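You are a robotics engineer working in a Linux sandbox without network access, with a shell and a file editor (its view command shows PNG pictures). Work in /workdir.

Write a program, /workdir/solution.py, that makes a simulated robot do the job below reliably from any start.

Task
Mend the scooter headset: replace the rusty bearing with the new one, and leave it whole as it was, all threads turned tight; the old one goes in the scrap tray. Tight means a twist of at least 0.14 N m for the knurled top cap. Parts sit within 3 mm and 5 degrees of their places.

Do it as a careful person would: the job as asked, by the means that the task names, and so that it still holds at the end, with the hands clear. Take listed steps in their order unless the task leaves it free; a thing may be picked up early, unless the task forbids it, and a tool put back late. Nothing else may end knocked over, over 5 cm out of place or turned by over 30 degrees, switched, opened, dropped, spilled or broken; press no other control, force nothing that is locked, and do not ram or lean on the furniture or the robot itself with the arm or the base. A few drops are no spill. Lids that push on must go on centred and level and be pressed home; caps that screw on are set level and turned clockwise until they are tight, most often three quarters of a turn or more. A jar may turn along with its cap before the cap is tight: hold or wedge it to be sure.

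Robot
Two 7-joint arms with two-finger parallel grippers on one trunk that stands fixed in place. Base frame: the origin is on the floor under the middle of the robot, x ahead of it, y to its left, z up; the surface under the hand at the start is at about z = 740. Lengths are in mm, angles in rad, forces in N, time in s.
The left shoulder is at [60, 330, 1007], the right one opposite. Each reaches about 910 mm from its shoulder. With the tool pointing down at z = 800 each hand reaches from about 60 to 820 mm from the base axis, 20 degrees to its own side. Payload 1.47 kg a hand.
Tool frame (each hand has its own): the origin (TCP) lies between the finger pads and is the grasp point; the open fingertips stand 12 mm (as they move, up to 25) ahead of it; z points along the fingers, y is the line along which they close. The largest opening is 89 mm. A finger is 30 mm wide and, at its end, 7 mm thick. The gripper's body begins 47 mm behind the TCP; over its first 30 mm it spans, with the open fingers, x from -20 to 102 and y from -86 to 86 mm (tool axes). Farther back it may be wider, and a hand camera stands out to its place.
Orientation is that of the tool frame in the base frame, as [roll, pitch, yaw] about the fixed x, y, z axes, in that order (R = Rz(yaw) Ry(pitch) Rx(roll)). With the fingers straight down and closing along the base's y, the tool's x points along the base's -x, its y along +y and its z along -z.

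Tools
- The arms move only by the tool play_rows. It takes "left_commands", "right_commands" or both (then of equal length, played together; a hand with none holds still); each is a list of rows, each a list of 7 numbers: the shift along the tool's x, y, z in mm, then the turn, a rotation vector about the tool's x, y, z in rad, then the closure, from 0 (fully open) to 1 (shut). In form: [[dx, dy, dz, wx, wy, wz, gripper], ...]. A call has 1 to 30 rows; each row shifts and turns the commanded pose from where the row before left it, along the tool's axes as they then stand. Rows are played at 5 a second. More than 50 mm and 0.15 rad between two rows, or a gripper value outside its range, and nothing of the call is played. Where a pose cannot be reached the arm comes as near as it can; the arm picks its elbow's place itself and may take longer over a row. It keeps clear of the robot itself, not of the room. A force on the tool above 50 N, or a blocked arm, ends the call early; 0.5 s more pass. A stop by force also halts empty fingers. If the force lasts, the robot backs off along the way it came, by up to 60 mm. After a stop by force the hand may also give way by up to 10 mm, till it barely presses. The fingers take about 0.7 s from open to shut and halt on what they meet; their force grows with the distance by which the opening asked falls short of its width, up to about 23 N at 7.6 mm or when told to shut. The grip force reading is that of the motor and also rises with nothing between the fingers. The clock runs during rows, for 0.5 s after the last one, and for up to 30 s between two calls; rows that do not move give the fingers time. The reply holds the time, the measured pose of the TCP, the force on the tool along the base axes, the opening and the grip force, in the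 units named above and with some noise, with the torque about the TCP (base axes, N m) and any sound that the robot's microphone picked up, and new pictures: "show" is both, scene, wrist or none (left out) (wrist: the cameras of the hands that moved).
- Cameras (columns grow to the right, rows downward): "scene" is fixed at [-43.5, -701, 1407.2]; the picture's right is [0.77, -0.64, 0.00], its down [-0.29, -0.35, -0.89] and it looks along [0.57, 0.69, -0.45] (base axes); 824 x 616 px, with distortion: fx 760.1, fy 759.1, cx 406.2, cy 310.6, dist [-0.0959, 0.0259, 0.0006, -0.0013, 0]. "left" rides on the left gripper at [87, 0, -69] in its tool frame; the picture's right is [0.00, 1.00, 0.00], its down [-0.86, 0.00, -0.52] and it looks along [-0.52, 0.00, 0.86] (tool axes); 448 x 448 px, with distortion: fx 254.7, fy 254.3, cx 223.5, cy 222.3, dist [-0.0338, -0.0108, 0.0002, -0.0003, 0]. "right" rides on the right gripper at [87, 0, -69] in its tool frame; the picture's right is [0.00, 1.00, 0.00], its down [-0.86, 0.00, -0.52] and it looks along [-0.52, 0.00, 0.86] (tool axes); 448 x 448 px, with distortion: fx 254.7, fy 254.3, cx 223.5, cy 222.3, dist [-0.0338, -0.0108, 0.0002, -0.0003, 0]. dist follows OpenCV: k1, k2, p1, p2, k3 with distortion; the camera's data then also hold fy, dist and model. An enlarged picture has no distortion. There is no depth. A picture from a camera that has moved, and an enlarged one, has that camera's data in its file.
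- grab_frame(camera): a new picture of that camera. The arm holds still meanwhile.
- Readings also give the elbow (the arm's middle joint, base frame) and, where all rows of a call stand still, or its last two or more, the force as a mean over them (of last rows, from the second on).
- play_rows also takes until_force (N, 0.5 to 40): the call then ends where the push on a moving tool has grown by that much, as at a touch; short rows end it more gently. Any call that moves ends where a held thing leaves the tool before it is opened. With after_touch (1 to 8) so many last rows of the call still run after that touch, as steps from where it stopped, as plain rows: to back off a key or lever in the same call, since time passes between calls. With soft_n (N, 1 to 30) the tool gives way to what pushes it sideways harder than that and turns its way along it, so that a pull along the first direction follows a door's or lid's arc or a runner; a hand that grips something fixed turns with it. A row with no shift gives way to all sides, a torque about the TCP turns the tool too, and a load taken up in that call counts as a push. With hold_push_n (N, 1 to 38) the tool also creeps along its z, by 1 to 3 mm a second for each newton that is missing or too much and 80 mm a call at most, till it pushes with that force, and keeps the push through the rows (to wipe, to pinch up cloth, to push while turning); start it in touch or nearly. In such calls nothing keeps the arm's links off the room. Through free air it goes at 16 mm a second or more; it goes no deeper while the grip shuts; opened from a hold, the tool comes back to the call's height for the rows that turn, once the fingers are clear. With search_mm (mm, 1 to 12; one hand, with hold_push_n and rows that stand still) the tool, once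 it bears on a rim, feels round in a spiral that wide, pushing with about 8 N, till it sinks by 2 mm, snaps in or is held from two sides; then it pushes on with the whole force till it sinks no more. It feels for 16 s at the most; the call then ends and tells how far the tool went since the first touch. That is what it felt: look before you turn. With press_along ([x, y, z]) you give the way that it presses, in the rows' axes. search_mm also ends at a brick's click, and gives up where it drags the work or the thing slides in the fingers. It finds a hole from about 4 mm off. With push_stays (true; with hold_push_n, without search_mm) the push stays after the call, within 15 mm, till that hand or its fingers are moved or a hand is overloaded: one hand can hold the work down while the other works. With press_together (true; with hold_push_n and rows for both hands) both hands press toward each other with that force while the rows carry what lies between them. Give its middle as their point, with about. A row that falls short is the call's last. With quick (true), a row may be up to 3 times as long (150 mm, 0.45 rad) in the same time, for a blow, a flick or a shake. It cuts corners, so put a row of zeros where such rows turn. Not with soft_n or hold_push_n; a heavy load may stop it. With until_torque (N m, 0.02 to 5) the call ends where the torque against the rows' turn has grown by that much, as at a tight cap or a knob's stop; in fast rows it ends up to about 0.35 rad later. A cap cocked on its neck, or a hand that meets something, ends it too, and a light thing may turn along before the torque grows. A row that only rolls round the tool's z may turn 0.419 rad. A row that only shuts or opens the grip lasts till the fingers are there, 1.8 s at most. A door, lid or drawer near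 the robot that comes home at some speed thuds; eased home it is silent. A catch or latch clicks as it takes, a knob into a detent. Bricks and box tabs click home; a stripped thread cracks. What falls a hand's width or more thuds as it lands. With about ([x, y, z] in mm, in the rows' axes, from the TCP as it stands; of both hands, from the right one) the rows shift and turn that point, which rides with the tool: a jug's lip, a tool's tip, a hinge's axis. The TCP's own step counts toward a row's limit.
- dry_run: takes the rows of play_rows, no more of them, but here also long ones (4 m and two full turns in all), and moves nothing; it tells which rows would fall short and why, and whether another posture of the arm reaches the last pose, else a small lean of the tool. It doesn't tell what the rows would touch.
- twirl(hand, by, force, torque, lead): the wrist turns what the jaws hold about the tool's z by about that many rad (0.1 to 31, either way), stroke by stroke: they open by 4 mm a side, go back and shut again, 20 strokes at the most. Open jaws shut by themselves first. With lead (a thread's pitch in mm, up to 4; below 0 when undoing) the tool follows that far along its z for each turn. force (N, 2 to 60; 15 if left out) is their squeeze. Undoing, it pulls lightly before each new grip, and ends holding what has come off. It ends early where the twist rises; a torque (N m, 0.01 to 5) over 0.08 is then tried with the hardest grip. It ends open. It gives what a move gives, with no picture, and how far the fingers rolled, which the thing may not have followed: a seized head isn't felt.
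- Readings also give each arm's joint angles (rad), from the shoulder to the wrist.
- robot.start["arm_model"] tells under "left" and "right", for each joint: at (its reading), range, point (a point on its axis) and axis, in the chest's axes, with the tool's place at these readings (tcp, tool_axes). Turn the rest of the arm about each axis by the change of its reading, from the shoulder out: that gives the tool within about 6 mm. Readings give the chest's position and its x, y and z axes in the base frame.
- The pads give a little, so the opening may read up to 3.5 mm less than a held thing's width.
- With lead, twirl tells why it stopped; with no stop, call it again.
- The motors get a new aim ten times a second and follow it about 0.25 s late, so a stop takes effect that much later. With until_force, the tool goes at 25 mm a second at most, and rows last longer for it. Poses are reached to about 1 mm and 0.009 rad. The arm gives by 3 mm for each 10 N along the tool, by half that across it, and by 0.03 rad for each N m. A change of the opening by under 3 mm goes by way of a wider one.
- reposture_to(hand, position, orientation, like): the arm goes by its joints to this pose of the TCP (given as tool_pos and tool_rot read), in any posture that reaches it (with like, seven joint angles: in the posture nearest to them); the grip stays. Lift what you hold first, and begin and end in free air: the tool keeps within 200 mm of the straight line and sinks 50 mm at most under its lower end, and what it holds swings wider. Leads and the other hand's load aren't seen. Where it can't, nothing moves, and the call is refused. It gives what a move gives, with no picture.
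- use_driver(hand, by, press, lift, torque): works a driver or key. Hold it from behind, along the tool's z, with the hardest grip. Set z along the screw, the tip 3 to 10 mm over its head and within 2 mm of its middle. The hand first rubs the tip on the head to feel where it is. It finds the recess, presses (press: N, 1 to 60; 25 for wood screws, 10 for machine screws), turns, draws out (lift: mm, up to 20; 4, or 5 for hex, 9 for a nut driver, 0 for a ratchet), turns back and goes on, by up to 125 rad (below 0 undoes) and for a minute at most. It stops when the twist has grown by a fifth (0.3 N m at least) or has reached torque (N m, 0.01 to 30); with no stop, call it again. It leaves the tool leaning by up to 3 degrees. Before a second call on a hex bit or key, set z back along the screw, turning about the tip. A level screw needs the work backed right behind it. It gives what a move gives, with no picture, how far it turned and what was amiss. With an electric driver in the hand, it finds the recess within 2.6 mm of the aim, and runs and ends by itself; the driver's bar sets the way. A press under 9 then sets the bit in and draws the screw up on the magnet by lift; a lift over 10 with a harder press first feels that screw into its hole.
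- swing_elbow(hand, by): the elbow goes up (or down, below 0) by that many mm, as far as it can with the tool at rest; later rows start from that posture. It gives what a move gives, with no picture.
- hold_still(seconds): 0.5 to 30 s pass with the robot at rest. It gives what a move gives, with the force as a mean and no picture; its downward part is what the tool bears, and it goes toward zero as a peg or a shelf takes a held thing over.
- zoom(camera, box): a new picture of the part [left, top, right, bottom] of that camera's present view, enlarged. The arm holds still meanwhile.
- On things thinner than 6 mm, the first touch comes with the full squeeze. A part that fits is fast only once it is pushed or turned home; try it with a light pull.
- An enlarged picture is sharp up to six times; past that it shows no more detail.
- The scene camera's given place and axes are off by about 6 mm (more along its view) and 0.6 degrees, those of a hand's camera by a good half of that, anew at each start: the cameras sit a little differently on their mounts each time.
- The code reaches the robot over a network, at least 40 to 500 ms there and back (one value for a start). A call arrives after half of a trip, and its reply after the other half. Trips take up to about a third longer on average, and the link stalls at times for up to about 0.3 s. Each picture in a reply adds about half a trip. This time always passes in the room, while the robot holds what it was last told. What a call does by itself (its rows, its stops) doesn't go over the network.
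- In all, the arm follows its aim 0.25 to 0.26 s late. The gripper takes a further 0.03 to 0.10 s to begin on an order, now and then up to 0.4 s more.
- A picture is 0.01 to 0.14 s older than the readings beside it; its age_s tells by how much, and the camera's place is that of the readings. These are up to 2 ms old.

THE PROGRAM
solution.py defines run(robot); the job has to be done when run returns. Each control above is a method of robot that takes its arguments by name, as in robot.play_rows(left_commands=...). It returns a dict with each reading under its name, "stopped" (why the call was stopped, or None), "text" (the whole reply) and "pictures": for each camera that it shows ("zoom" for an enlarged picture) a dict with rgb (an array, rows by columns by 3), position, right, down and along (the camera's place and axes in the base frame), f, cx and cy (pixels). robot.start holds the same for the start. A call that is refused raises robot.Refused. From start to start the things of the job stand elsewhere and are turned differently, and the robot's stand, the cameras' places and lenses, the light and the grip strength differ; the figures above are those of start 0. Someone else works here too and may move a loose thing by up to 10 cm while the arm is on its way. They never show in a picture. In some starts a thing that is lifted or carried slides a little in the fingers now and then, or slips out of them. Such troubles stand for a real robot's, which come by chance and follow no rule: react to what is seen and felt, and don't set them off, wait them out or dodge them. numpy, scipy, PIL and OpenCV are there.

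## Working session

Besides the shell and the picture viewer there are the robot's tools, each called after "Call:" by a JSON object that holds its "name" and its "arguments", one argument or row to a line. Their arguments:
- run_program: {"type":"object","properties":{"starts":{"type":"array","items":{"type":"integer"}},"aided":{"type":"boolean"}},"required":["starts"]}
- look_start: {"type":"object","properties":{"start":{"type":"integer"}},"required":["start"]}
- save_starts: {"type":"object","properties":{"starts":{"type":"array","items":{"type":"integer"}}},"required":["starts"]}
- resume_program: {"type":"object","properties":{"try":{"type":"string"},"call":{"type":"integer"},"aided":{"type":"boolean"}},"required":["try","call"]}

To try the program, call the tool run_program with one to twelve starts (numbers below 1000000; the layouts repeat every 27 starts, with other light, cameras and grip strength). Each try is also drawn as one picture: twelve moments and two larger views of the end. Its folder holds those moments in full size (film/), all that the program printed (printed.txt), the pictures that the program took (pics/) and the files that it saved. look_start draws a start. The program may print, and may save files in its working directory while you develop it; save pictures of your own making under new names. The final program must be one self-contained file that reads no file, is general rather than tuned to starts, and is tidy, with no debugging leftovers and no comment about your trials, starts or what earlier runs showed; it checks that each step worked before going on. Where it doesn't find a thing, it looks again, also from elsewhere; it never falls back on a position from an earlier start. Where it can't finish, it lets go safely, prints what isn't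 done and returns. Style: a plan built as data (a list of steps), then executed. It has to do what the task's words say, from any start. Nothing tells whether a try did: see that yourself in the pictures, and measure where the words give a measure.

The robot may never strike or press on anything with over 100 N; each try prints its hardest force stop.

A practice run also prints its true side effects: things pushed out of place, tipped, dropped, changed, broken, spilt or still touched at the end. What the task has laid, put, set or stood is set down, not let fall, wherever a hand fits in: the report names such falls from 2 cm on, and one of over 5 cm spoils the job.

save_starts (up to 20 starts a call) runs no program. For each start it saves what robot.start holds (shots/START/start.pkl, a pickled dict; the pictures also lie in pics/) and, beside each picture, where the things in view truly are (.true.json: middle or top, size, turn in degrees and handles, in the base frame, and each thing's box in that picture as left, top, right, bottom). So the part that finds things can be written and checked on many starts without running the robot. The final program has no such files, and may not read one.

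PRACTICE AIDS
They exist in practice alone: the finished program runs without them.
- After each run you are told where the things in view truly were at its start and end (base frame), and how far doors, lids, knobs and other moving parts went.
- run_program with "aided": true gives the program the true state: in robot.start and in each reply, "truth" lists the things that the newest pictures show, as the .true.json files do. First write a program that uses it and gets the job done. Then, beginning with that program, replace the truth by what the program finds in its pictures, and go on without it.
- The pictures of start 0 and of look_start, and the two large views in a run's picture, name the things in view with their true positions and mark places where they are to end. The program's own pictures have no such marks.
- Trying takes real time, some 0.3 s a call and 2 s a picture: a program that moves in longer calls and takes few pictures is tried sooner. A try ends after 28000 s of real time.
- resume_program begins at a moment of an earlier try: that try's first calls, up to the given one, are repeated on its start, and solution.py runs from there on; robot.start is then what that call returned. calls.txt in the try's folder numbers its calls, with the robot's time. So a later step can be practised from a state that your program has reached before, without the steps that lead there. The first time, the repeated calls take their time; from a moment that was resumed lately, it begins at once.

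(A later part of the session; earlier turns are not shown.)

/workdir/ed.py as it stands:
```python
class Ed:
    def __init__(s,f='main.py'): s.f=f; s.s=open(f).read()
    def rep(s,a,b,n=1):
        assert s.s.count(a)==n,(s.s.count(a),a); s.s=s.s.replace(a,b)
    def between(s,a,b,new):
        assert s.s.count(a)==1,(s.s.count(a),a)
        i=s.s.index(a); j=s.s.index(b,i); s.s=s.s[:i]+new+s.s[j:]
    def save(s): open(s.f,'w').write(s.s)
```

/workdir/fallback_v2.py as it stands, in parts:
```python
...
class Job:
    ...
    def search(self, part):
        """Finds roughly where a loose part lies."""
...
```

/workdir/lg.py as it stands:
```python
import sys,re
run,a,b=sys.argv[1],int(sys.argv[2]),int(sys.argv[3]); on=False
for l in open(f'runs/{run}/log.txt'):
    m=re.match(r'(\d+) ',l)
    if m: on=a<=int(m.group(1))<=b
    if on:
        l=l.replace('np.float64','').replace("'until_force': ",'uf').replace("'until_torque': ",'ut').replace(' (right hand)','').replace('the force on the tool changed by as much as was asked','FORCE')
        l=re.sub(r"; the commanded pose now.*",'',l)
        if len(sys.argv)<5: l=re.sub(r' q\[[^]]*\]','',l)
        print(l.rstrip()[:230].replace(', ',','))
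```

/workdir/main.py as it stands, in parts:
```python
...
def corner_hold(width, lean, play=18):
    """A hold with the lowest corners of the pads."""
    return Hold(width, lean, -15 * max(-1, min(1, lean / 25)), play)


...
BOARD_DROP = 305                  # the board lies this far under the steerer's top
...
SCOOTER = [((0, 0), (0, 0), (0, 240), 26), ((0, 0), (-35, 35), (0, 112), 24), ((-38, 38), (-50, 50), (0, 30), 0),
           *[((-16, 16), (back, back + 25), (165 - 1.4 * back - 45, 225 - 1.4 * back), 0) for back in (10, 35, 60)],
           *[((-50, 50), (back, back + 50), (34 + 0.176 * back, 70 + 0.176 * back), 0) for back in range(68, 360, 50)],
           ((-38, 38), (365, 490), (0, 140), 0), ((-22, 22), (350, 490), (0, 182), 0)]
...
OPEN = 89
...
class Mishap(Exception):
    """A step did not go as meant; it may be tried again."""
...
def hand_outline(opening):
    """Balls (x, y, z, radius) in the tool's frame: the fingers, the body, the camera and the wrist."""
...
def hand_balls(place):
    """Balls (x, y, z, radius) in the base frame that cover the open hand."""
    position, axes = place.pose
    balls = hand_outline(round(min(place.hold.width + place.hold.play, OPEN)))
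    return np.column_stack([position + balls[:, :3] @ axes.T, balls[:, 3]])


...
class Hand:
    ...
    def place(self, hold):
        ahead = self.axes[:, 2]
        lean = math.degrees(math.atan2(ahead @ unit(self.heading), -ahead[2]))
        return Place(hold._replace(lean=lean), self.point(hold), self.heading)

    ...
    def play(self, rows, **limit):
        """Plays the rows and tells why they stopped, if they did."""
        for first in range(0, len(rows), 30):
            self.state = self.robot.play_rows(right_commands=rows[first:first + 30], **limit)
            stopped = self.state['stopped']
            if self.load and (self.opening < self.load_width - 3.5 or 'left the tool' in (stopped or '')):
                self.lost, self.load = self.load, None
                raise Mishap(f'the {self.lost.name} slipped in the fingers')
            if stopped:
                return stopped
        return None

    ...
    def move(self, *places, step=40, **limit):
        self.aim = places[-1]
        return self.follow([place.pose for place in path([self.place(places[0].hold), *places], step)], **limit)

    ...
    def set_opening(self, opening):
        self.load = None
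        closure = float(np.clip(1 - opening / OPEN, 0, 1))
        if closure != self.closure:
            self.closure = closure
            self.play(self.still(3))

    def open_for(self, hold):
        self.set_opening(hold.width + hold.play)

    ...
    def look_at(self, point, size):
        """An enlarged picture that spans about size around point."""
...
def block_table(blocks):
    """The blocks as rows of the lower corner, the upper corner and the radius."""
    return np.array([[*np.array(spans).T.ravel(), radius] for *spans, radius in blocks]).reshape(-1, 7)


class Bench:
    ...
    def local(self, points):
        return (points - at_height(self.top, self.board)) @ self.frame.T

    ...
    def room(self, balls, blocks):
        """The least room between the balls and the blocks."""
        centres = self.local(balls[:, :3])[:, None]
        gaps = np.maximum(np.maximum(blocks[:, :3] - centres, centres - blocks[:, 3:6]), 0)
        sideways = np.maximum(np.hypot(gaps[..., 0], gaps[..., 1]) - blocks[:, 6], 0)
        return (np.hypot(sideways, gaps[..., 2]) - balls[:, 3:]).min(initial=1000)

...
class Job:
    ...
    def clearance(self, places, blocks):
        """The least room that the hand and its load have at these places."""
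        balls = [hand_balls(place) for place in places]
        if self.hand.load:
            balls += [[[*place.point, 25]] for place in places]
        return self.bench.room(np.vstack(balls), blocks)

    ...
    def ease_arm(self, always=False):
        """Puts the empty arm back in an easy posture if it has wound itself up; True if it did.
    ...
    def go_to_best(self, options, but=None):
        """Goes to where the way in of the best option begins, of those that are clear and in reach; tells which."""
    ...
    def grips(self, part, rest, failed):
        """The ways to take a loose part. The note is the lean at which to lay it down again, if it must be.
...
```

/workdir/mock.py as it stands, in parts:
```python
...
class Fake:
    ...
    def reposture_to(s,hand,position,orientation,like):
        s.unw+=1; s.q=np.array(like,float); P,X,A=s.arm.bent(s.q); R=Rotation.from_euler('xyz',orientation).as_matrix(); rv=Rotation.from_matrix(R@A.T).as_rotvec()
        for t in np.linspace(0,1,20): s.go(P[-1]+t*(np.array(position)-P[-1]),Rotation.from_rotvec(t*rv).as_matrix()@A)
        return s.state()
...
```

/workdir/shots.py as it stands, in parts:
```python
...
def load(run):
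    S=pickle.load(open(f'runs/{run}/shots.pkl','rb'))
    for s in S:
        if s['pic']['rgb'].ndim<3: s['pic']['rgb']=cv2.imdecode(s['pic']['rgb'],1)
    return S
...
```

View /workdir/runs/037_start351/film.png

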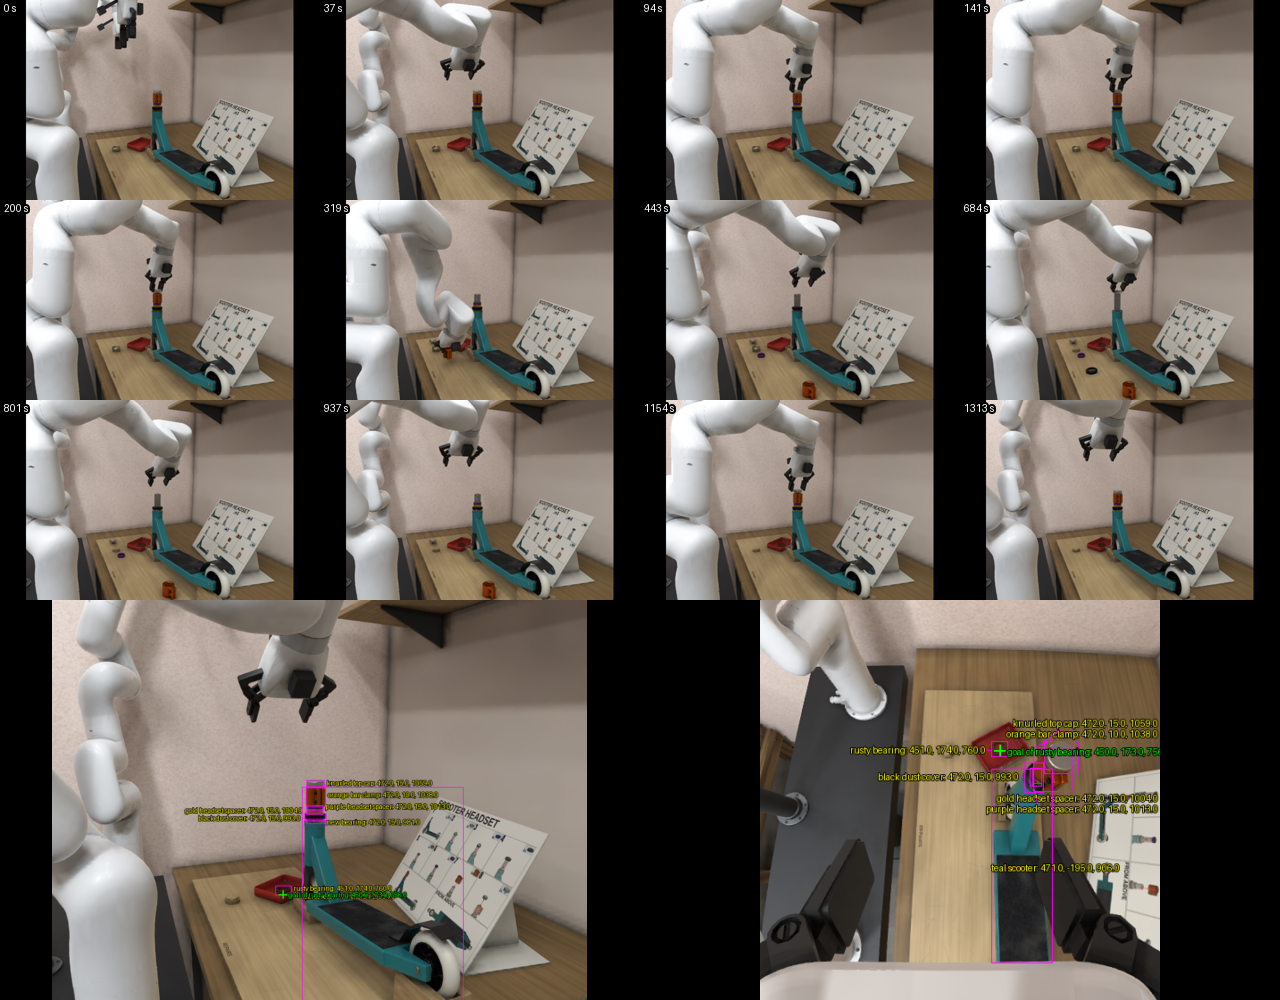

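```bash
cd /workdir && python3 - <<'E'
from PIL import Image,ImageDraw
import json
ns=[204,534,537,540,556,573,577,581,584,604]
W=280
im=Image.new('RGB',(5*W,2*W))
for i,n in enumerate(ns):
    p=Image.open(f'runs/037_start351/pics/{n:03d}_zoom.png').convert('RGB').resize((W,W))
    d=json.load(open(f'runs/037_start351/pics/{n:03d}_zoom.json')); print(n,d['position'],d['along'],d['right'])
    ImageDraw.Draw(p).text((3,3),str(n),fill=(255,0,255))
    im.paste(p,((i%5)*W,(i//5)*W))
im.save('view/a.png')
E
cat > solution.py <<'E'
def run(robot):
    print(robot.start['text'][:1500])
    r = robot.grab_frame(camera='scene')
    r = robot.grab_frame(camera='right')
E
```

```text
204 [472.4, -33.3, 1225.1] [-0.0015, 0.2383, -0.9712] [0.9998, 0.0215, 0.0037]
534 [330.2, -237.2, 960.7] [-0.0026, 0.2367, -0.9716] [0.9998, 0.0223, 0.0028]
537 [331.6, -328.7, 1051.1] [-0.0027, 0.2364, -0.9717] [0.9998, 0.0223, 0.0026]
540 [394.3, -257.1, 1021.4] [-0.0026, 0.2365, -0.9717] [0.9998, 0.0225, 0.0027]
556 [391.2, -256.7, 1020.2] [-0.0043, 0.2382, -0.9712] [0.9998, 0.023, 0.0012]
573 [472.7, -31.8, 1224.4] [-0.0088, 0.2356, -0.9718] [0.9996, 0.0278, -0.0022]
577 [339.4, -54.0, 960.6] [0.0022, 0.2405, -0.9707] [0.9998, 0.0193, 0.0071]
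581 [342.4, -146.7, 1051.1] [-0.0094, 0.236, -0.9717] [0.9998, 0.0195, -0.005]
584 [379.6, -194.5, 1022.1] [-0.0071, 0.2373, -0.9714] [0.9997, 0.0266, -0.0008]
604 [321.4, 21.9, 959.8] [-0.0107, 0.2354, -0.9718] [0.9997, 0.023, -0.0055]
```

Call:
{"name": "resume_program", "arguments": {
  "try": "037_start351",
  "call": 490
}}

```text
start 351: the program ran to its end; ended at 920 s after 2 calls; force stops 1, the hardest at 50 N; side effects: customer scooter is still touched; picture: runs/038_start351/film.png
truly, at the start (base frame, mm): new bearing middle [311.0, 166.0, 766.0], turned -90.0 degrees; black dust cover middle [471.0, 16.0, 993.0], turned -90.0 degrees; gold headset spacer middle [471.0, 16.0, 1004.0], turned -90.0 degrees; purple headset spacer middle [471.0, 16.0, 1013.0], turned -90.0 degrees; orange bar clamp middle [471.0, 11.0, 1038.0], turned -90.0 degrees; knurled top cap middle [471.0, 16.0, 1059.0], turned -90.0 degrees; rusty bearing middle [471.0, 16.0, 981.0], turned -90.0 degrees; scrap tray top [450.0, 174.0, 756.0], turned -149.0 degrees
truly, at the end (base frame, mm): new bearing middle [471.0, 16.0, 981.0], turned -99.0 degrees; black dust cover middle [471.0, 15.0, 993.0], turned -97.0 degrees; gold headset spacer middle [471.0, 16.0, 1004.0], turned -89.0 degrees; purple headset spacer middle [471.0, 16.0, 1014.0], turned -88.0 degrees; orange bar clamp middle [391.0, -274.0, 772.0], turned -81.0 degrees; knurled top cap middle [316.0, 271.0, 765.0], turned 2.0 degrees; rusty bearing middle [451.0, 174.0, 760.0], turned 162.0 degrees; scrap tray top [450.0, 173.0, 756.0], turned -149.0 degrees; teal scooter middle [471.0, -194.0, 906.0], turned -90.0 degrees; repair board middle [396.0, -65.0, 787.0], turned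 -90.0 degrees; headset leaflet middle [769.0, -130.0, 873.0], turned -102.0 degrees; scrap tray middle [450.0, 173.0, 764.0], turned 31.0 degrees
t: 918.7
left_tool_pos: [356.7, 238.7, 1644.6]
left_tool_rot: [-2.185, 0.981, -2.4]
left_ft_force: [0.0, -0.1, -0.8]
left_wrist_torque: [0.01, 0.0, -0.01]
left_grip_width: 88.8
left_grip_force: 0.1
left_joint angles: [0.346, -0.173, -0.017, 0.541, -0.031, 1.529, -2.632]
left_elbow: [62.7, 332.1, 1303.2]
right_tool_pos: [376.9, -257.7, 852.6]
right_tool_rot: [-3.138, -1.222, -0.88]
right_ft_force: [-1.3, 0.1, 1.4]
right_wrist_torque: [0.09, -0.1, 0.02]
right_grip_width: 89.2
right_grip_force: 0.0
right_joint angles: [-0.597, -1.166, 1.789, 2.815, 0.03, 0.592, 1.868]
right_elbow: [-138.8, -133.4, 1112.1]
right joints allow a turn about the tool's z of: [0.0, -5.76]
chest position: [0.1, 0.1, 1007.0]
chest axes: [[1.0, 0.0, 0.0], [0.0, 1.0, -0.0001], [0.0, 0.0001, 1.0]]
stops so far: 1, the hardest at 50 N
stopped in row 2 (right hand): the force on the tool passed its limit at 50 N (the readings are from after the stop); the commanded pose is now the measured one
```

```bash
cd /workdir && cp main.py solution.py && ls -t runs | head -2
```

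```text
038_start351
037_start354
```

View /workdir/view/a.png

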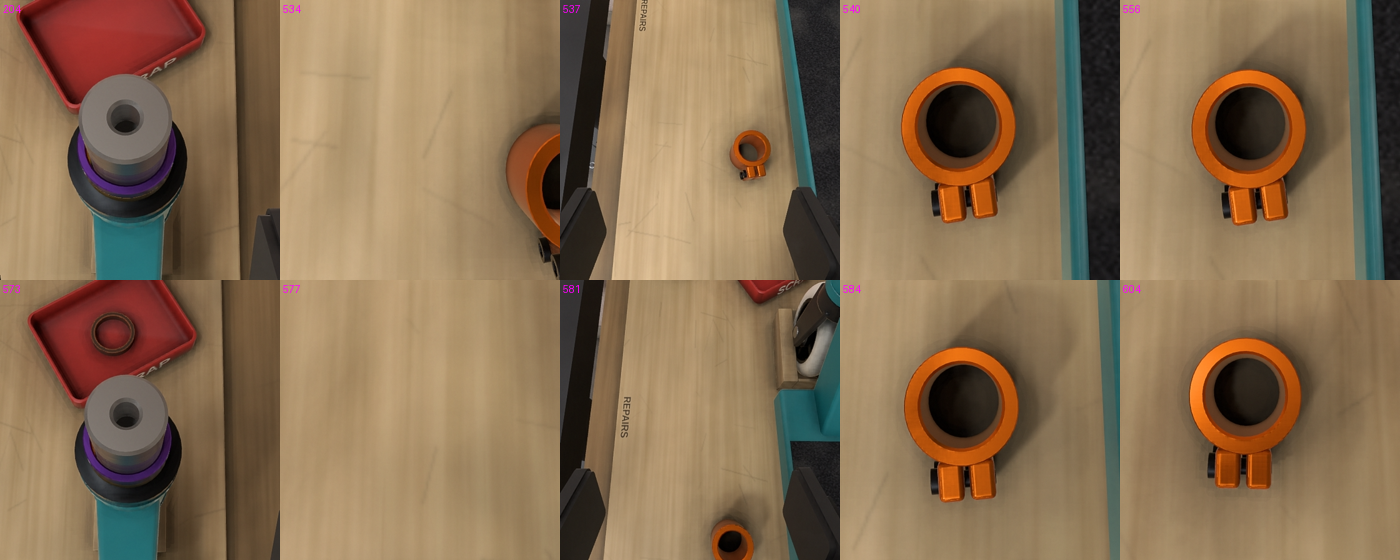

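```bash
cd /workdir && ls runs/038_start351/pics | tail -4; ls runs/038_start351/film; python3 - <<'E'
from PIL import Image
import glob
f=sorted(glob.glob('runs/038_start351/pics/*_scene.png'))[-1]; g=sorted(glob.glob('runs/038_start351/pics/*_right.png'))[-1]
a=Image.open(f).convert('RGB'); b=Image.open(g).convert('RGB').resize((616,616))
im=Image.new('RGB',(824+616,616)); im.paste(a,(0,0)); im.paste(b,(824,0)); im.save('view/a.png'); print(f,g)
E
```

```text
545_scene.json
545_scene.png
546_right.json
546_right.png
00_0s.png
01_37s.png
02_79s.png
03_109s.png
04_159s.png
05_224s.png
06_319s.png
07_443s.png
08_613s.png
09_721s.png
10_845s.png
11_920s.png
runs/038_start351/pics/545_scene.png runs/038_start351/pics/546_right.png
```

View /workdir/view/a.png

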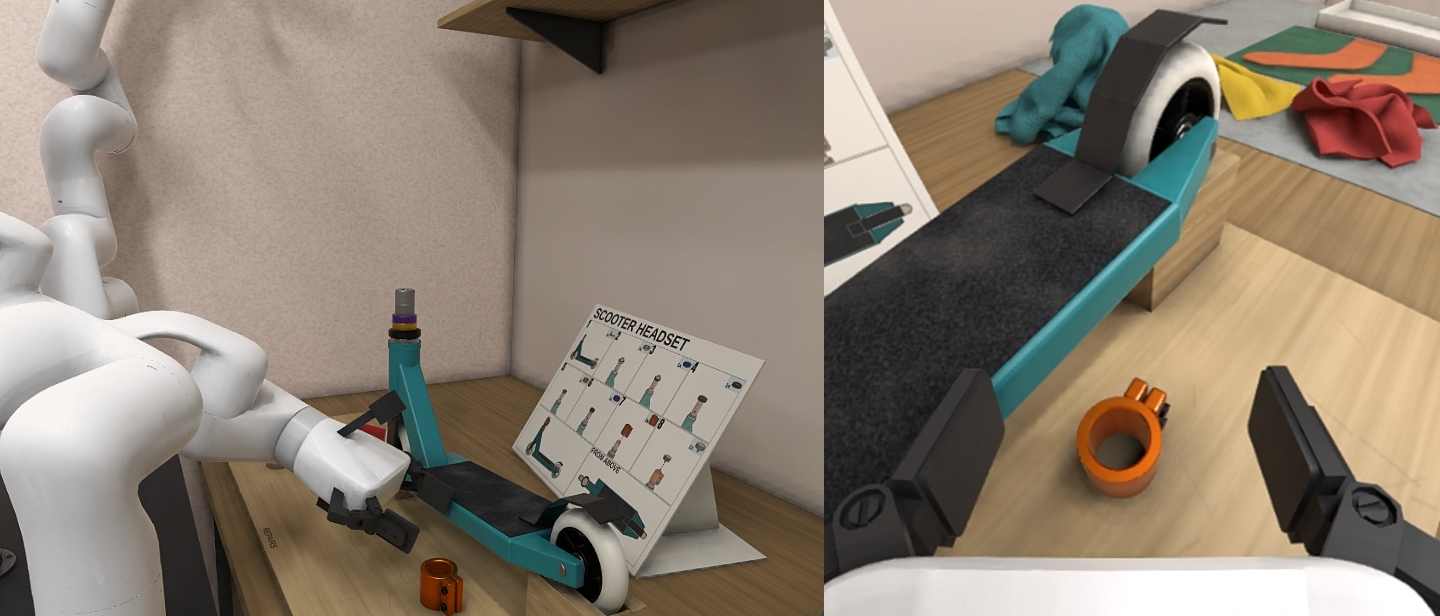

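```bash
cd /workdir && python3 - <<'E'
from ed import Ed
e=Ed()
e.rep('''        """The least room that the hand and its load have at these places."""
        balls = [hand_balls(place) for place in places]
        if self.hand.load:
            balls += [[[*place.point, 25]] for place in places]
        return self.bench.room(np.vstack(balls), blocks)
''','''        """The least room that the hand has at these places, with its load or with the fingers as they now stand."""
        if self.hand.load:
            balls = [np.vstack([hand_balls(place), [*place.point, 25]]) for place in places]
        else:
            balls = [hand_balls(place, self.hand.opening) for place in places]
        return self.bench.room(np.vstack(balls), blocks)
''')
e.rep('''def hand_balls(place):
    """Balls (x, y, z, radius) in the base frame that cover the open hand."""
    position, axes = place.pose
    balls = hand_outline(round(min(place.hold.width + place.hold.play, OPEN)))
''','''def hand_balls(place, opening=None):
    """Balls (x, y, z, radius) in the base frame that cover the hand, open for its hold unless told otherwise."""
    position, axes = place.pose
    balls = hand_outline(round(min(place.hold.width + place.hold.play if opening is None else opening, OPEN)))
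''')
e.rep("""        shut = hand_balls(place._replace(hold=place.hold._replace(play=0)))
""","""        shut = hand_balls(place, place.hold.width)
""")
e.rep('''        """Follows a way; behind the scooter, where little is known, ready to stop at a touch."""
        hand = self.hand
        self.trail.append([hand.place(way[0].hold), *way])
        side, _, height = self.bench.local(way[-1].point)
        if side > -40 or height > BOARD_DROP:
            hand.move(*way)
        elif hand.move(*way, until_force=10):
            hand.barred.append(way[-1])
            raise Mishap('the hand met something behind the scooter')
''','''        """Follows a way; if it ends close to the scooter or behind it, slowly and ready to stop at a touch."""
        hand = self.hand
        self.trail.append([hand.place(way[0].hold), *way])
        side, _, height = self.bench.local(way[-1].point)
        if height > BOARD_DROP or (side > -40 and self.clearance(way[-1:], block_table(SCOOTER)) > 8):
            hand.move(*way)
        elif hand.move(*way, until_force=10):
            hand.barred.append(way[-1])
            raise Mishap('the hand met something near the scooter')
''')
e.rep("""        hold, scooter = corner_hold(self.hand.opening, 45, 0), block_table(SCOOTER)
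""","""        hold, scooter = corner_hold(OPEN, 45, 0), block_table(SCOOTER)
""")
e.rep("""            return self.hand.look_at(target, size)
        return None
""","""            self.hand.set_opening(OPEN)
            return self.hand.look_at(target, size)
        return None
""")
e.rep("""        self.ease_arm()
        self.hand.set_opening(OPEN)
        for guess""","""        self.ease_arm()
        for guess""")
e.rep("""                continue
            option = self.go_to_best(self.grips(part, rest, failed), but=part)
""","""                continue
            hand.open_for(part.hold)
            option = self.go_to_best(self.grips(part, rest, failed), but=part)
""")
e.save()
E
grep -n "hand_balls(" main.py; awk 'length>120' main.py
python3 - <<'E'
from PIL import Image,ImageDraw
import json,glob
fs=sorted(glob.glob('runs/037_start358/pics/*_zoom.png'),key=lambda f:int(f.split('/')[-1][:-9]))
ns=[int(f.split('/')[-1][:-9]) for f in fs]; print(ns)
sel=ns[-42:-6]
W=200
im=Image.new('RGB',(8*W,5*W))
for i,n in enumerate(sel):
    p=Image.open(f'runs/037_start358/pics/{n:03d}_zoom.png').convert('RGB').resize((W,W))
    ImageDraw.Draw(p).text((3,3),str(n),fill=(255,0,255))
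    im.paste(p,((i%8)*W,(i//8)*W))
im.save('view/a.png')
E
```

```text
601:def hand_balls(place, opening=None):
978:            balls = [np.vstack([hand_balls(place), [*place.point, 25]]) for place in places]
980:            balls = [hand_balls(place, self.hand.opening) for place in places]
1060:        if cost > 250 or underside(hand_balls(place)[FINGER_BALLS:]) < bench.board + 2:
1064:        sweep = np.vstack([hand_balls(place.moved(-share * option.way_in)) for share in (0, 0.2, 0.5, 1)])
1065:        shut = hand_balls(place, place.hold.width)
1189:        fingers = view.pixels(hand_balls(self.hand.place(Hold(OPEN, 0, 0, 0)))[:FINGER_BALLS, :3])
1464:                balls = hand_balls(place)
[10, 15, 17, 20, 22, 24, 29, 36, 39, 156, 165, 167, 169, 171, 173, 177, 181, 203, 207, 227, 231, 249, 254, 275, 280, 299, 303, 318, 325, 334, 344, 351, 360, 369, 376, 382, 393, 401, 409, 415, 424, 433, 443, 449, 461, 469, 476, 483, 494, 502, 510, 516, 525, 528, 549, 552, 556, 559, 562, 565, 569, 572, 575, 578, 581, 584, 587, 591, 594, 597, 600, 603, 606, 611, 614, 617, 620, 623, 626, 637, 641, 644, 647, 650, 653, 656, 659, 667, 673, 745, 746]
```

View /workdir/view/a.png

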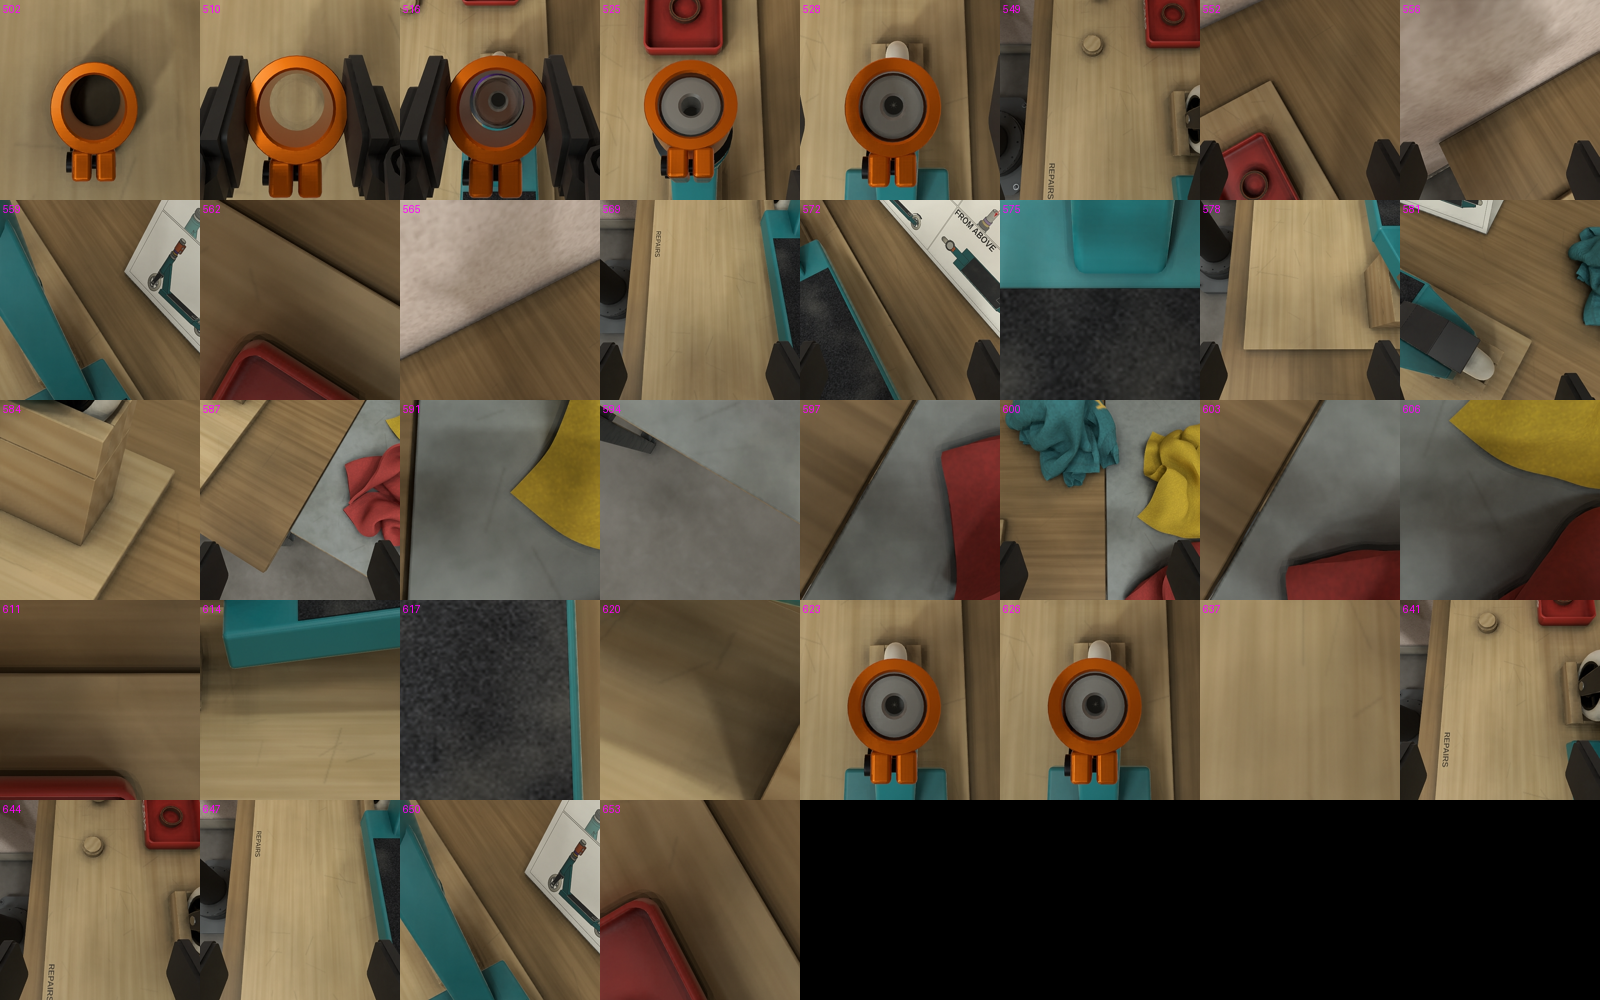

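```bash
cd /workdir && awk '$1>=468 && $1<=612' runs/037_start358/calls.txt | tr '\n' ';' | sed 's/play_rows/p/g; s/ s / /g; s/dry_run/D/g'; echo; python3 - <<'E'
from PIL import Image,ImageDraw
import json,glob
sel=[156,528,549,552,637,641,644,656,659,667]
W=280
im=Image.new('RGB',(5*W,2*W))
for i,n in enumerate(sel):
    p=Image.open(f'runs/037_start358/pics/{n:03d}_zoom.png').convert('RGB').resize((W,W))
    d=json.load(open(f'runs/037_start358/pics/{n:03d}_zoom.json')); print(n,d['position'],d['along'],d['right'],d['f'])
    ImageDraw.Draw(p).text((3,3),str(n),fill=(255,0,255))
    im.paste(p,((i%5)*W,(i//5)*W))
im.save('view/a.png')
E
```

```text
468 815.1 p;469 817.5 p;470 819.0 p;471 820.6 p;472 820.8 D;473 822.6 p;474 822.8 zoom;475 823.1 D;476 824.9 p;477 825.1 zoom;478 825.3 D;479 827.6 p;480 831.4 reposture_to;481 832.4 p;482 834.0 p;483 834.6 D;484 836.2 p;485 840.4 reposture_to;486 841.4 p;487 842.1 D;488 843.7 p;489 848.0 reposture_to;490 849.1 p;491 849.7 D;492 851.4 p;493 855.7 reposture_to;494 856.7 p;495 857.2 D;496 859.9 p;497 860.0 zoom;498 860.5 D;499 883.2 p;500 883.4 zoom;501 883.8 D;502 887.1 p;503 887.2 zoom;504 887.6 D;505 893.5 p;506 893.7 zoom;507 894.2 D;508 929.1 p;509 929.2 zoom;510 929.6 D;511 932.2 p;512 932.4 zoom;513 932.8 D;514 938.6 p;515 938.8 zoom;516 939.2 D;517 949.4 p;518 949.5 zoom;519 950.2 D;520 952.6 p;521 952.8 zoom;522 953.2 D;523 957.1 p;524 957.2 zoom;525 957.6 D;526 961.9 p;527 962.0 zoom;528 962.6 D;529 967.3 p;530 967.4 zoom;531 967.8 D;532 971.4 p;533 971.6 zoom;534 972.0 D;535 990.3 p;536 990.4 zoom;537 991.1 D;538 994.2 p;539 994.3 zoom;540 995.0 D;541 997.5 p;542 997.6 zoom;543 998.4 D;544 1001.0 p;545 1001.2 zoom;546 1001.5 D;547 1004.2 p;548 1004.4 zoom;549 1005.0 D;550 1010.0 p;551 1010.1 zoom;552 1011.0 D;553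 1058.0 p;554 1071.0 p;555 1071.1 zoom;556 1071.5 D;557 1077.3 p;558 1077.5 zoom;559 1077.8 D;560 1082.7 p;561 1082.9 zoom;562 1083.2 D;563 1087.9 p;564 1088.1 zoom;565 1088.3 D;566 1093.6 p;567 1093.8 zoom;568 1094.0 D;569 1095.6 p;570 1095.8 zoom;571 1097.2 p;572 1099.1 p;573 1100.3 p;574 1100.5 D;575 1102.9 p;576 1105.8 reposture_to;577 1106.8 p;578 1108.3 p;579 1108.6 D;580 1112.0 p;581 1112.2 zoom;582 1112.5 D;583 1115.0 p;584 1115.1 zoom;585 1115.6 D;586 1117.4 p;587 1117.6 zoom;588 1118.0 D;589 1120.9 p;590 1121.0 zoom;591 1121.5 D;592 1123.9 p;593 1124.0 zoom;594 1124.5 D;595 1159.0 p;596 1159.2 zoom;597 1160.1 D;598 1163.1 p;599 1163.2 zoom;600 1163.7 D;601 1166.0 p;602 1166.2 zoom;603 1166.8 D;604 1169.1 p;605 1170.7 p;606 1173.2 p;607 1174.7 p;608 1177.3 p;609 1177.5 zoom;610 1177.9 D;611 1180.7 p;612 1180.9 D;
156 [471.7, 239.9, 946.4] [-0.002, 0.2418, -0.9703] [1.0, 0.0103, 0.0005] 734.3
528 [623.5, -28.3, 1234.9] [0.0062, 0.2409, -0.9706] [1.0, 0.0065, 0.0079] 864.4
549 [474.1, -89.8, 1141.1] [-0.0008, 0.2378, -0.9713] [1.0, 0.0068, 0.0009] 522.5
552 [692.8, 190.5, 1050.7] [0.1199, 0.2076, -0.9708] [0.87, -0.493, 0.0021] 394.7
637 [484.9, -20.0, 946.0] [-0.0028, 0.2385, -0.9711] [1.0, 0.0086, -0.0007] 734.3
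641 [482.4, -113.1, 1050.3] [-0.0029, 0.2387, -0.9711] [1.0, 0.0079, -0.001] 396.0
644 [474.2, -61.8, 1050.5] [-0.0027, 0.2387, -0.9711] [1.0, 0.0079, -0.0009] 394.7
656 [472.0, 178.0, 1050.1] [-0.001, 0.2407, -0.9706] [1.0, 0.0089, 0.0013] 393.5
659 [474.2, 236.2, 946.3] [-0.0027, 0.2365, -0.9717] [1.0, 0.0093, -0.0005] 740.0
667 [474.1, 285.6, 924.1] [0.0013, -0.194, -0.9811] [1.0, 0.0017, 0.001] 648.6
```

View /workdir/view/a.png

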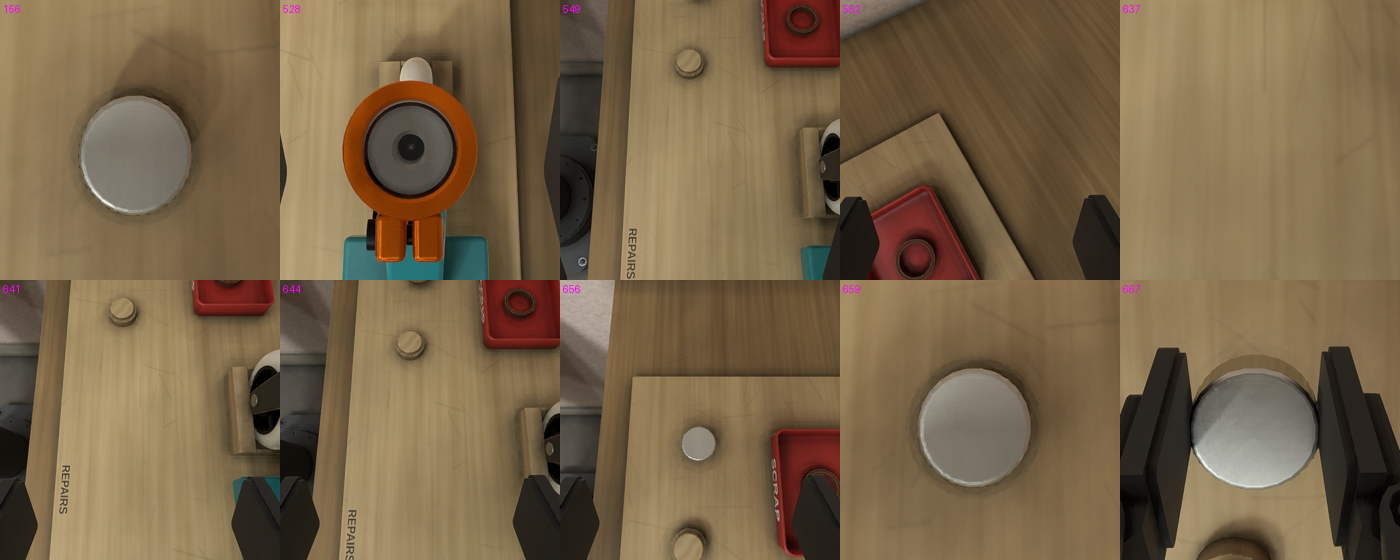

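```bash
cd /workdir; python3 - <<'E'
import glob,re,numpy as np
rows=[]
for f in sorted(glob.glob('runs/0[23]*_start*/log.txt')):
    L=[l for l in open(f) if re.match(r'\d+ t',l)]
    for i,l in enumerate(L):
        if 'reposture_to' in l and 'rest_left' not in l:
            q=lambda s: np.array(eval(re.search(r' q(\[[^]]*\])',s).group(1)))
            p=lambda s: re.search(r' p(\[[^]]*\])',s).group(1)
            try: rows.append((f[5:-8],l.split()[0],l.split()[2],q(L[i-1])[:7],q(l)[:7],p(l), l[l.rfind("['"):].strip()[:150] if "['" in l else ''))
            except Exception as e: pass
print(len(rows))
E=np.array([0.5, 0.1, 0.0, 1.7, 0.8, 1.25, -1.55])
bad=[r for r in rows if abs(r[4][2])>0.5 or abs(r[4][4])>1.8 or r[4][5]<0]
print(len(bad))
for r in bad[:30]: print(*r)
print('typical'); 
for r in [r for r in rows if 'ease' in r[2]][-8:]: print(*r)
E
```

```text
518
2
022_start4 72 reposture_to [ 0.32  0.11  0.71  2.28  3.07  0.11 -3.08] [-0.43  1.35  2.56  1.7   2.04 -1.67 -3.08] [380.0, -106.3, 1177.6] 
034_start138 341 ease_arm<locate:purple [-2.25  0.06  2.47  1.66  0.74  1.38 -1.44] [-2.77  0.06  2.96  1.67  0.77  1.4  -1.46] [511.8, -80.5, 1195.1] 
typical
036_start341 140 ease_arm<calibrate:bar [-0.43 -0.06  0.59  1.66  0.82  1.43 -1.49] [ 0.06 -0.05  0.12  1.67  0.79  1.41 -1.48] [512.1, -79.4, 1194.8] 
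036_start341 295 ease_arm<locate:new [-2.02  0.09  2.27  1.68  0.7   1.36 -1.43] [-0.02 -0.05  0.2   1.67  0.79  1.41 -1.47] [512.6, -79.2, 1194.3] 
036_start343 284 ease_arm<locate:new [-0.01 -0.29  0.41  1.9   0.88  1.27 -1.35] [ 0.5  -0.27  0.    1.92  0.75  1.17 -1.27] [411.4, 15.9, 1194.1] 
036_start344 146 ease_arm<calibrate:bar [-0.41 -0.06  0.56  1.66  0.82  1.45 -1.51] [-0.04 -0.04  0.2   1.65  0.8   1.44 -1.5 ] [512.5, -81.7, 1194.4] 
036_start345 133 ease_arm<calibrate:bar [-0.46 -0.04  0.61  1.65  0.82  1.45 -1.51] [-0.08 -0.04  0.24  1.65  0.8   1.44 -1.5 ] [512.4, -82.2, 1194.5] 
036_start345 314 ease_arm<locate:new [-1.22  0.59  1.86  1.69  0.09  1.18 -1.06] [ 0.01 -0.04  0.16  1.65  0.79  1.44 -1.49] [512.9, -82.6, 1194.7] 
036_start346 138 ease_arm<calibrate:bar [-0.29 -0.24  0.42  1.83  0.88  1.46 -1.52] [ 0.27 -0.21 -0.05  1.84  0.76  1.38 -1.45] [463.1, -80.2, 1194.1] 
036_start346 292 ease_arm<locate:new [-1.09  1.11  2.15  1.87 -0.52  1.24 -0.54] [ 0.28 -0.22 -0.06  1.84  0.77  1.38 -1.46] [462.8, -79.7, 1195.0] 
```

```bash
cd /workdir && python3 lg.py 034_start138 336 362 q | cut -c1-210 | grep -v "^  " | head -30; cat > solution.py <<'E'
import numpy as np
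EASY = [0.5, 0.1, 0.0, 1.7, 0.8, 1.25, -1.55]
def run(robot):
    s = robot.start
    def show(tag, r): print(tag, r['t'], r['right_tool_pos'], np.round(r['right_joint angles'], 2).tolist(), r['right_elbow'], r.get('stopped'))
    show('start', s)
    pos, rot = s['right_tool_pos'], s['right_tool_rot']
    def rep(tag, position, like):
        try:
            r = robot.reposture_to(hand='right', position=list(map(float, position)), orientation=rot, like=list(map(float, like))); show(tag, r); return r
        except robot.Refused as e: print(tag, 'refused', e); return s
    r = rep('same', pos, EASY)
    print(r['text'][-400:])
    r = rep('mid', pos, (np.array(r['right_joint angles']) + EASY) / 2)
    r = rep('same', pos, EASY)
E
```

```text
336 PIC 62 look_at_headset:purple<note_loss:purple
!!! the purple spacer is not to be found
337 t647.6 recover 3  p[620.8,-92.7,1114.1] h89.8 w88.8 F[-0.02,0.07,0.14] T0.04 q[-2.5,-0.37,2.47,1.42,1.02,1.49,-1.68,192,-272,1263]
338 t648.8 recover 3  p[620.8,-92.6,1114.1] h89.8 w88.8 F[0.13,-0.22,-0.07] T0.0 q[-2.5,-0.37,2.47,1.42,1.02,1.49,-1.68,192,-272,1263]
340 t651.2 ease_arm<locate:purple 9  p[513.7,-78.0,1196.3] h89.7 w88.8 F[-0.39,0.17,-0.28] T-0.05 q[-2.25,0.06,2.47,1.66,0.74,1.38,-1.44,102,-334,1303]
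341 t655.0 ease_arm<locate:purple reposture_to  p[511.8,-80.5,1195.1] h89.8 w88.8 F[0.8,0.0,0.3] T-0.01 q[-2.77,0.06,2.96,1.67,0.77,1.4,-1.46,96,-327,1303]
342 t656.0 ease_arm<locate:purple 2  p[511.8,-80.5,1194.7] h89.8 w88.8 F[-0.05,0.02,0.08] T0.0 q[-2.77,0.05,2.96,1.67,0.77,1.4,-1.46,96,-327,1303]
343 t657.2 locate:purple<_told:purple 3  p[511.8,-80.5,1194.8] h89.8 w88.8 F[0.15,-0.01,0.12] T-0.01 q[-2.77,0.05,2.96,1.67,0.77,1.4,-1.46,96,-327,1303]
345 t660.8 go<inspect 14  p[483.4,-82.7,818.7] h89.7 w88.8 F[0.22,-0.11,-0.19] T0.0 q[-2.33,-0.33,2.58,2.28,1.38,0.93,-2.36,174,-250,1272]
346 PIC 63 inspect<locate:purple
348 t663.5 go<inspect 9  p[481.7,-124.9,940.2] h89.7 w88.8 F[-0.19,-0.02,-0.02] T0.0 q[-2.22,0.03,2.37,2.3,0.97,0.99,-2.02,109,-328,1301]
349 PIC 64 inspect<likely_places:purple
351 t669.6 go<inspect 25  p[604.1,84.8,879.9] h-0.2 w88.8 F[0.15,0.19,-0.36] T-0.01 q[-1.65,-0.78,2.25,1.83,-0.12,0.22,1.04,119,-103,1194]
352 PIC 65 inspect<locate:purple
354 t676.3 go<pick_up:purple 28  p[603.6,86.9,814.8] h90.2 w88.8 F[0.15,-0.03,-0.56] T0.01 q[-2.15,-1.03,2.52,1.07,0.56,1.2,-1.16,234,-119,1123]
355 t677.9 pick_up:purple<take:purple 3  p[603.6,86.8,814.7] h90.2 w53.1 F[-0.13,0.05,0.01] T0.0 q[-2.15,-1.03,2.52,1.07,0.56,1.2,-1.16,234,-119,1122]
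356 t680.4 close_on:purple<pick_up:purple 6 {uf7} p[606.6,84.2,777.7] h89.7 w53.1 F[0.07,-0.44,-0.02] T-0.02 q[-2.17,-1.07,2.56,1.08,0.56,1.14,-1.16,243,-119,1111]
357 t681.6 close_on:purple<pick_up:purple 3  p[606.1,84.6,778.0] h90.1 w53.1 F[-0.31,-0.19,0.06] T-0.02 q[-2.17,-1.08,2.56,1.07,0.56,1.15,-1.16,243,-118,1106]
358 t682.7 close_on:purple<pick_up:purple 3  p[603.8,86.1,777.6] h90.1 w53.1 F[0.26,0.36,-0.05] T0.01 q[-2.16,-1.06,2.56,1.09,0.56,1.13,-1.17,238,-116,1113]
359 t683.9 close_on:purple<pick_up:purple 3  p[604.3,86.9,777.3] h90.1 w53.1 F[-0.12,-0.25,0.05] T0.01 q[-2.17,-1.08,2.56,1.07,0.56,1.15,-1.16,243,-118,1106]
360 t685.5 close_on:purple<pick_up:purple 3  p[604.3,87.0,777.4] h90.1 w35.9 F[0.02,-0.08,0.01] T-0.03 q[-2.17,-1.08,2.56,1.07,0.56,1.14,-1.16,243,-118,1106]
361 t688.1 pick_up:purple<take:purple 10 {uf12} p[605.4,87.5,813.1] h90.1 w35.9 F[-0.05,-0.18,-0.07] T-0.01 q[-2.17,-1.04,2.53,1.04,0.55,1.22,-1.15,237,-119,1119]
```

Call:
{"name": "resume_program", "arguments": {
  "try": "037_start358",
  "call": 481
}}

```text
start 358: the program ran to its end; ended at 842 s after 3 calls; force stops 0; side effects: none; picture: runs/039_start358/film.png
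truly, at the start (base frame, mm): new bearing middle [461.0, 116.0, 766.0], turned -90.0 degrees; black dust cover middle [621.0, -34.0, 993.0], turned -90.0 degrees; gold headset spacer middle [621.0, -34.0, 1004.0], turned -90.0 degrees; purple headset spacer middle [621.0, -34.0, 1013.0], turned -90.0 degrees; orange bar clamp middle [621.0, -39.0, 1038.0], turned -90.0 degrees; knurled top cap middle [621.0, -34.0, 1059.0], turned -90.0 degrees; rusty bearing middle [621.0, -34.0, 981.0], turned -90.0 degrees; scrap tray top [606.0, 176.0, 756.0], turned 90.0 degrees
truly, at the end (base frame, mm): new bearing middle [621.0, -34.0, 981.0], turned -95.0 degrees; black dust cover middle [621.0, -33.0, 993.0], turned -93.0 degrees; gold headset spacer middle [621.0, -33.0, 1003.0], turned -90.0 degrees; purple headset spacer middle [621.0, -33.0, 1013.0], turned -90.0 degrees; orange bar clamp middle [621.0, -39.0, 1038.0], turned -90.0 degrees; knurled top cap middle [471.0, 224.0, 765.0], turned 23.0 degrees; rusty bearing middle [607.0, 177.0, 760.0], turned -171.0 degrees; scrap tray top [606.0, 176.0, 756.0], turned 90.0 degrees; teal scooter middle [621.0, -244.0, 906.0], turned -90.0 degrees; repair board middle [546.0, -114.0, 787.0], turned -90.0 degrees
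start 832.4 [512.0, -81.1, 1194.2] [-2.67, 0.05, 2.86, 1.66, 0.76, 1.41, -1.47] [97.0, -326.8, 1303.0] None
same 836.6 [511.8, -81.2, 1194.7] [-2.81, 0.05, 3.0, 1.66, 0.76, 1.41, -1.47] [95.5, -324.8, 1300.6] None
ht_tool_pos: [511.8, -81.2, 1194.7]
right_tool_rot: [3.138, -0.775, 1.578]
right_ft_force: [-0.2, -0.9, 0.4]
right_wrist_torque: [0.01, 0.01, 0.04]
right_grip_width: 57.3
right_grip_force: 0.1
right_joint angles: [-2.806, 0.051, 2.997, 1.663, 0.763, 1.408, -1.468]
right_elbow: [95.5, -324.8, 1300.6]
chest position: [0.0, -0.1, 1007.0]
chest axes: [[1.0, 0.0, 0.0], [0.0, 1.0, 0.0], [0.0, 0.0, 1.0]]
mid 839.4 [512.2, -81.5, 1194.3] [-1.19, -0.17, 1.23, 1.65, 0.94, 1.54, -1.56] [93.5, -283.1, 1297.7] None
same 841.9 [511.8, -80.9, 1194.0] [0.16, -0.05, 0.02, 1.67, 0.78, 1.41, -1.48] [98.1, -324.0, 1301.3] None
```

```bash
cd /workdir && cp solution.py probe1.py && cp main.py solution.py
```

```text
(no output)
```

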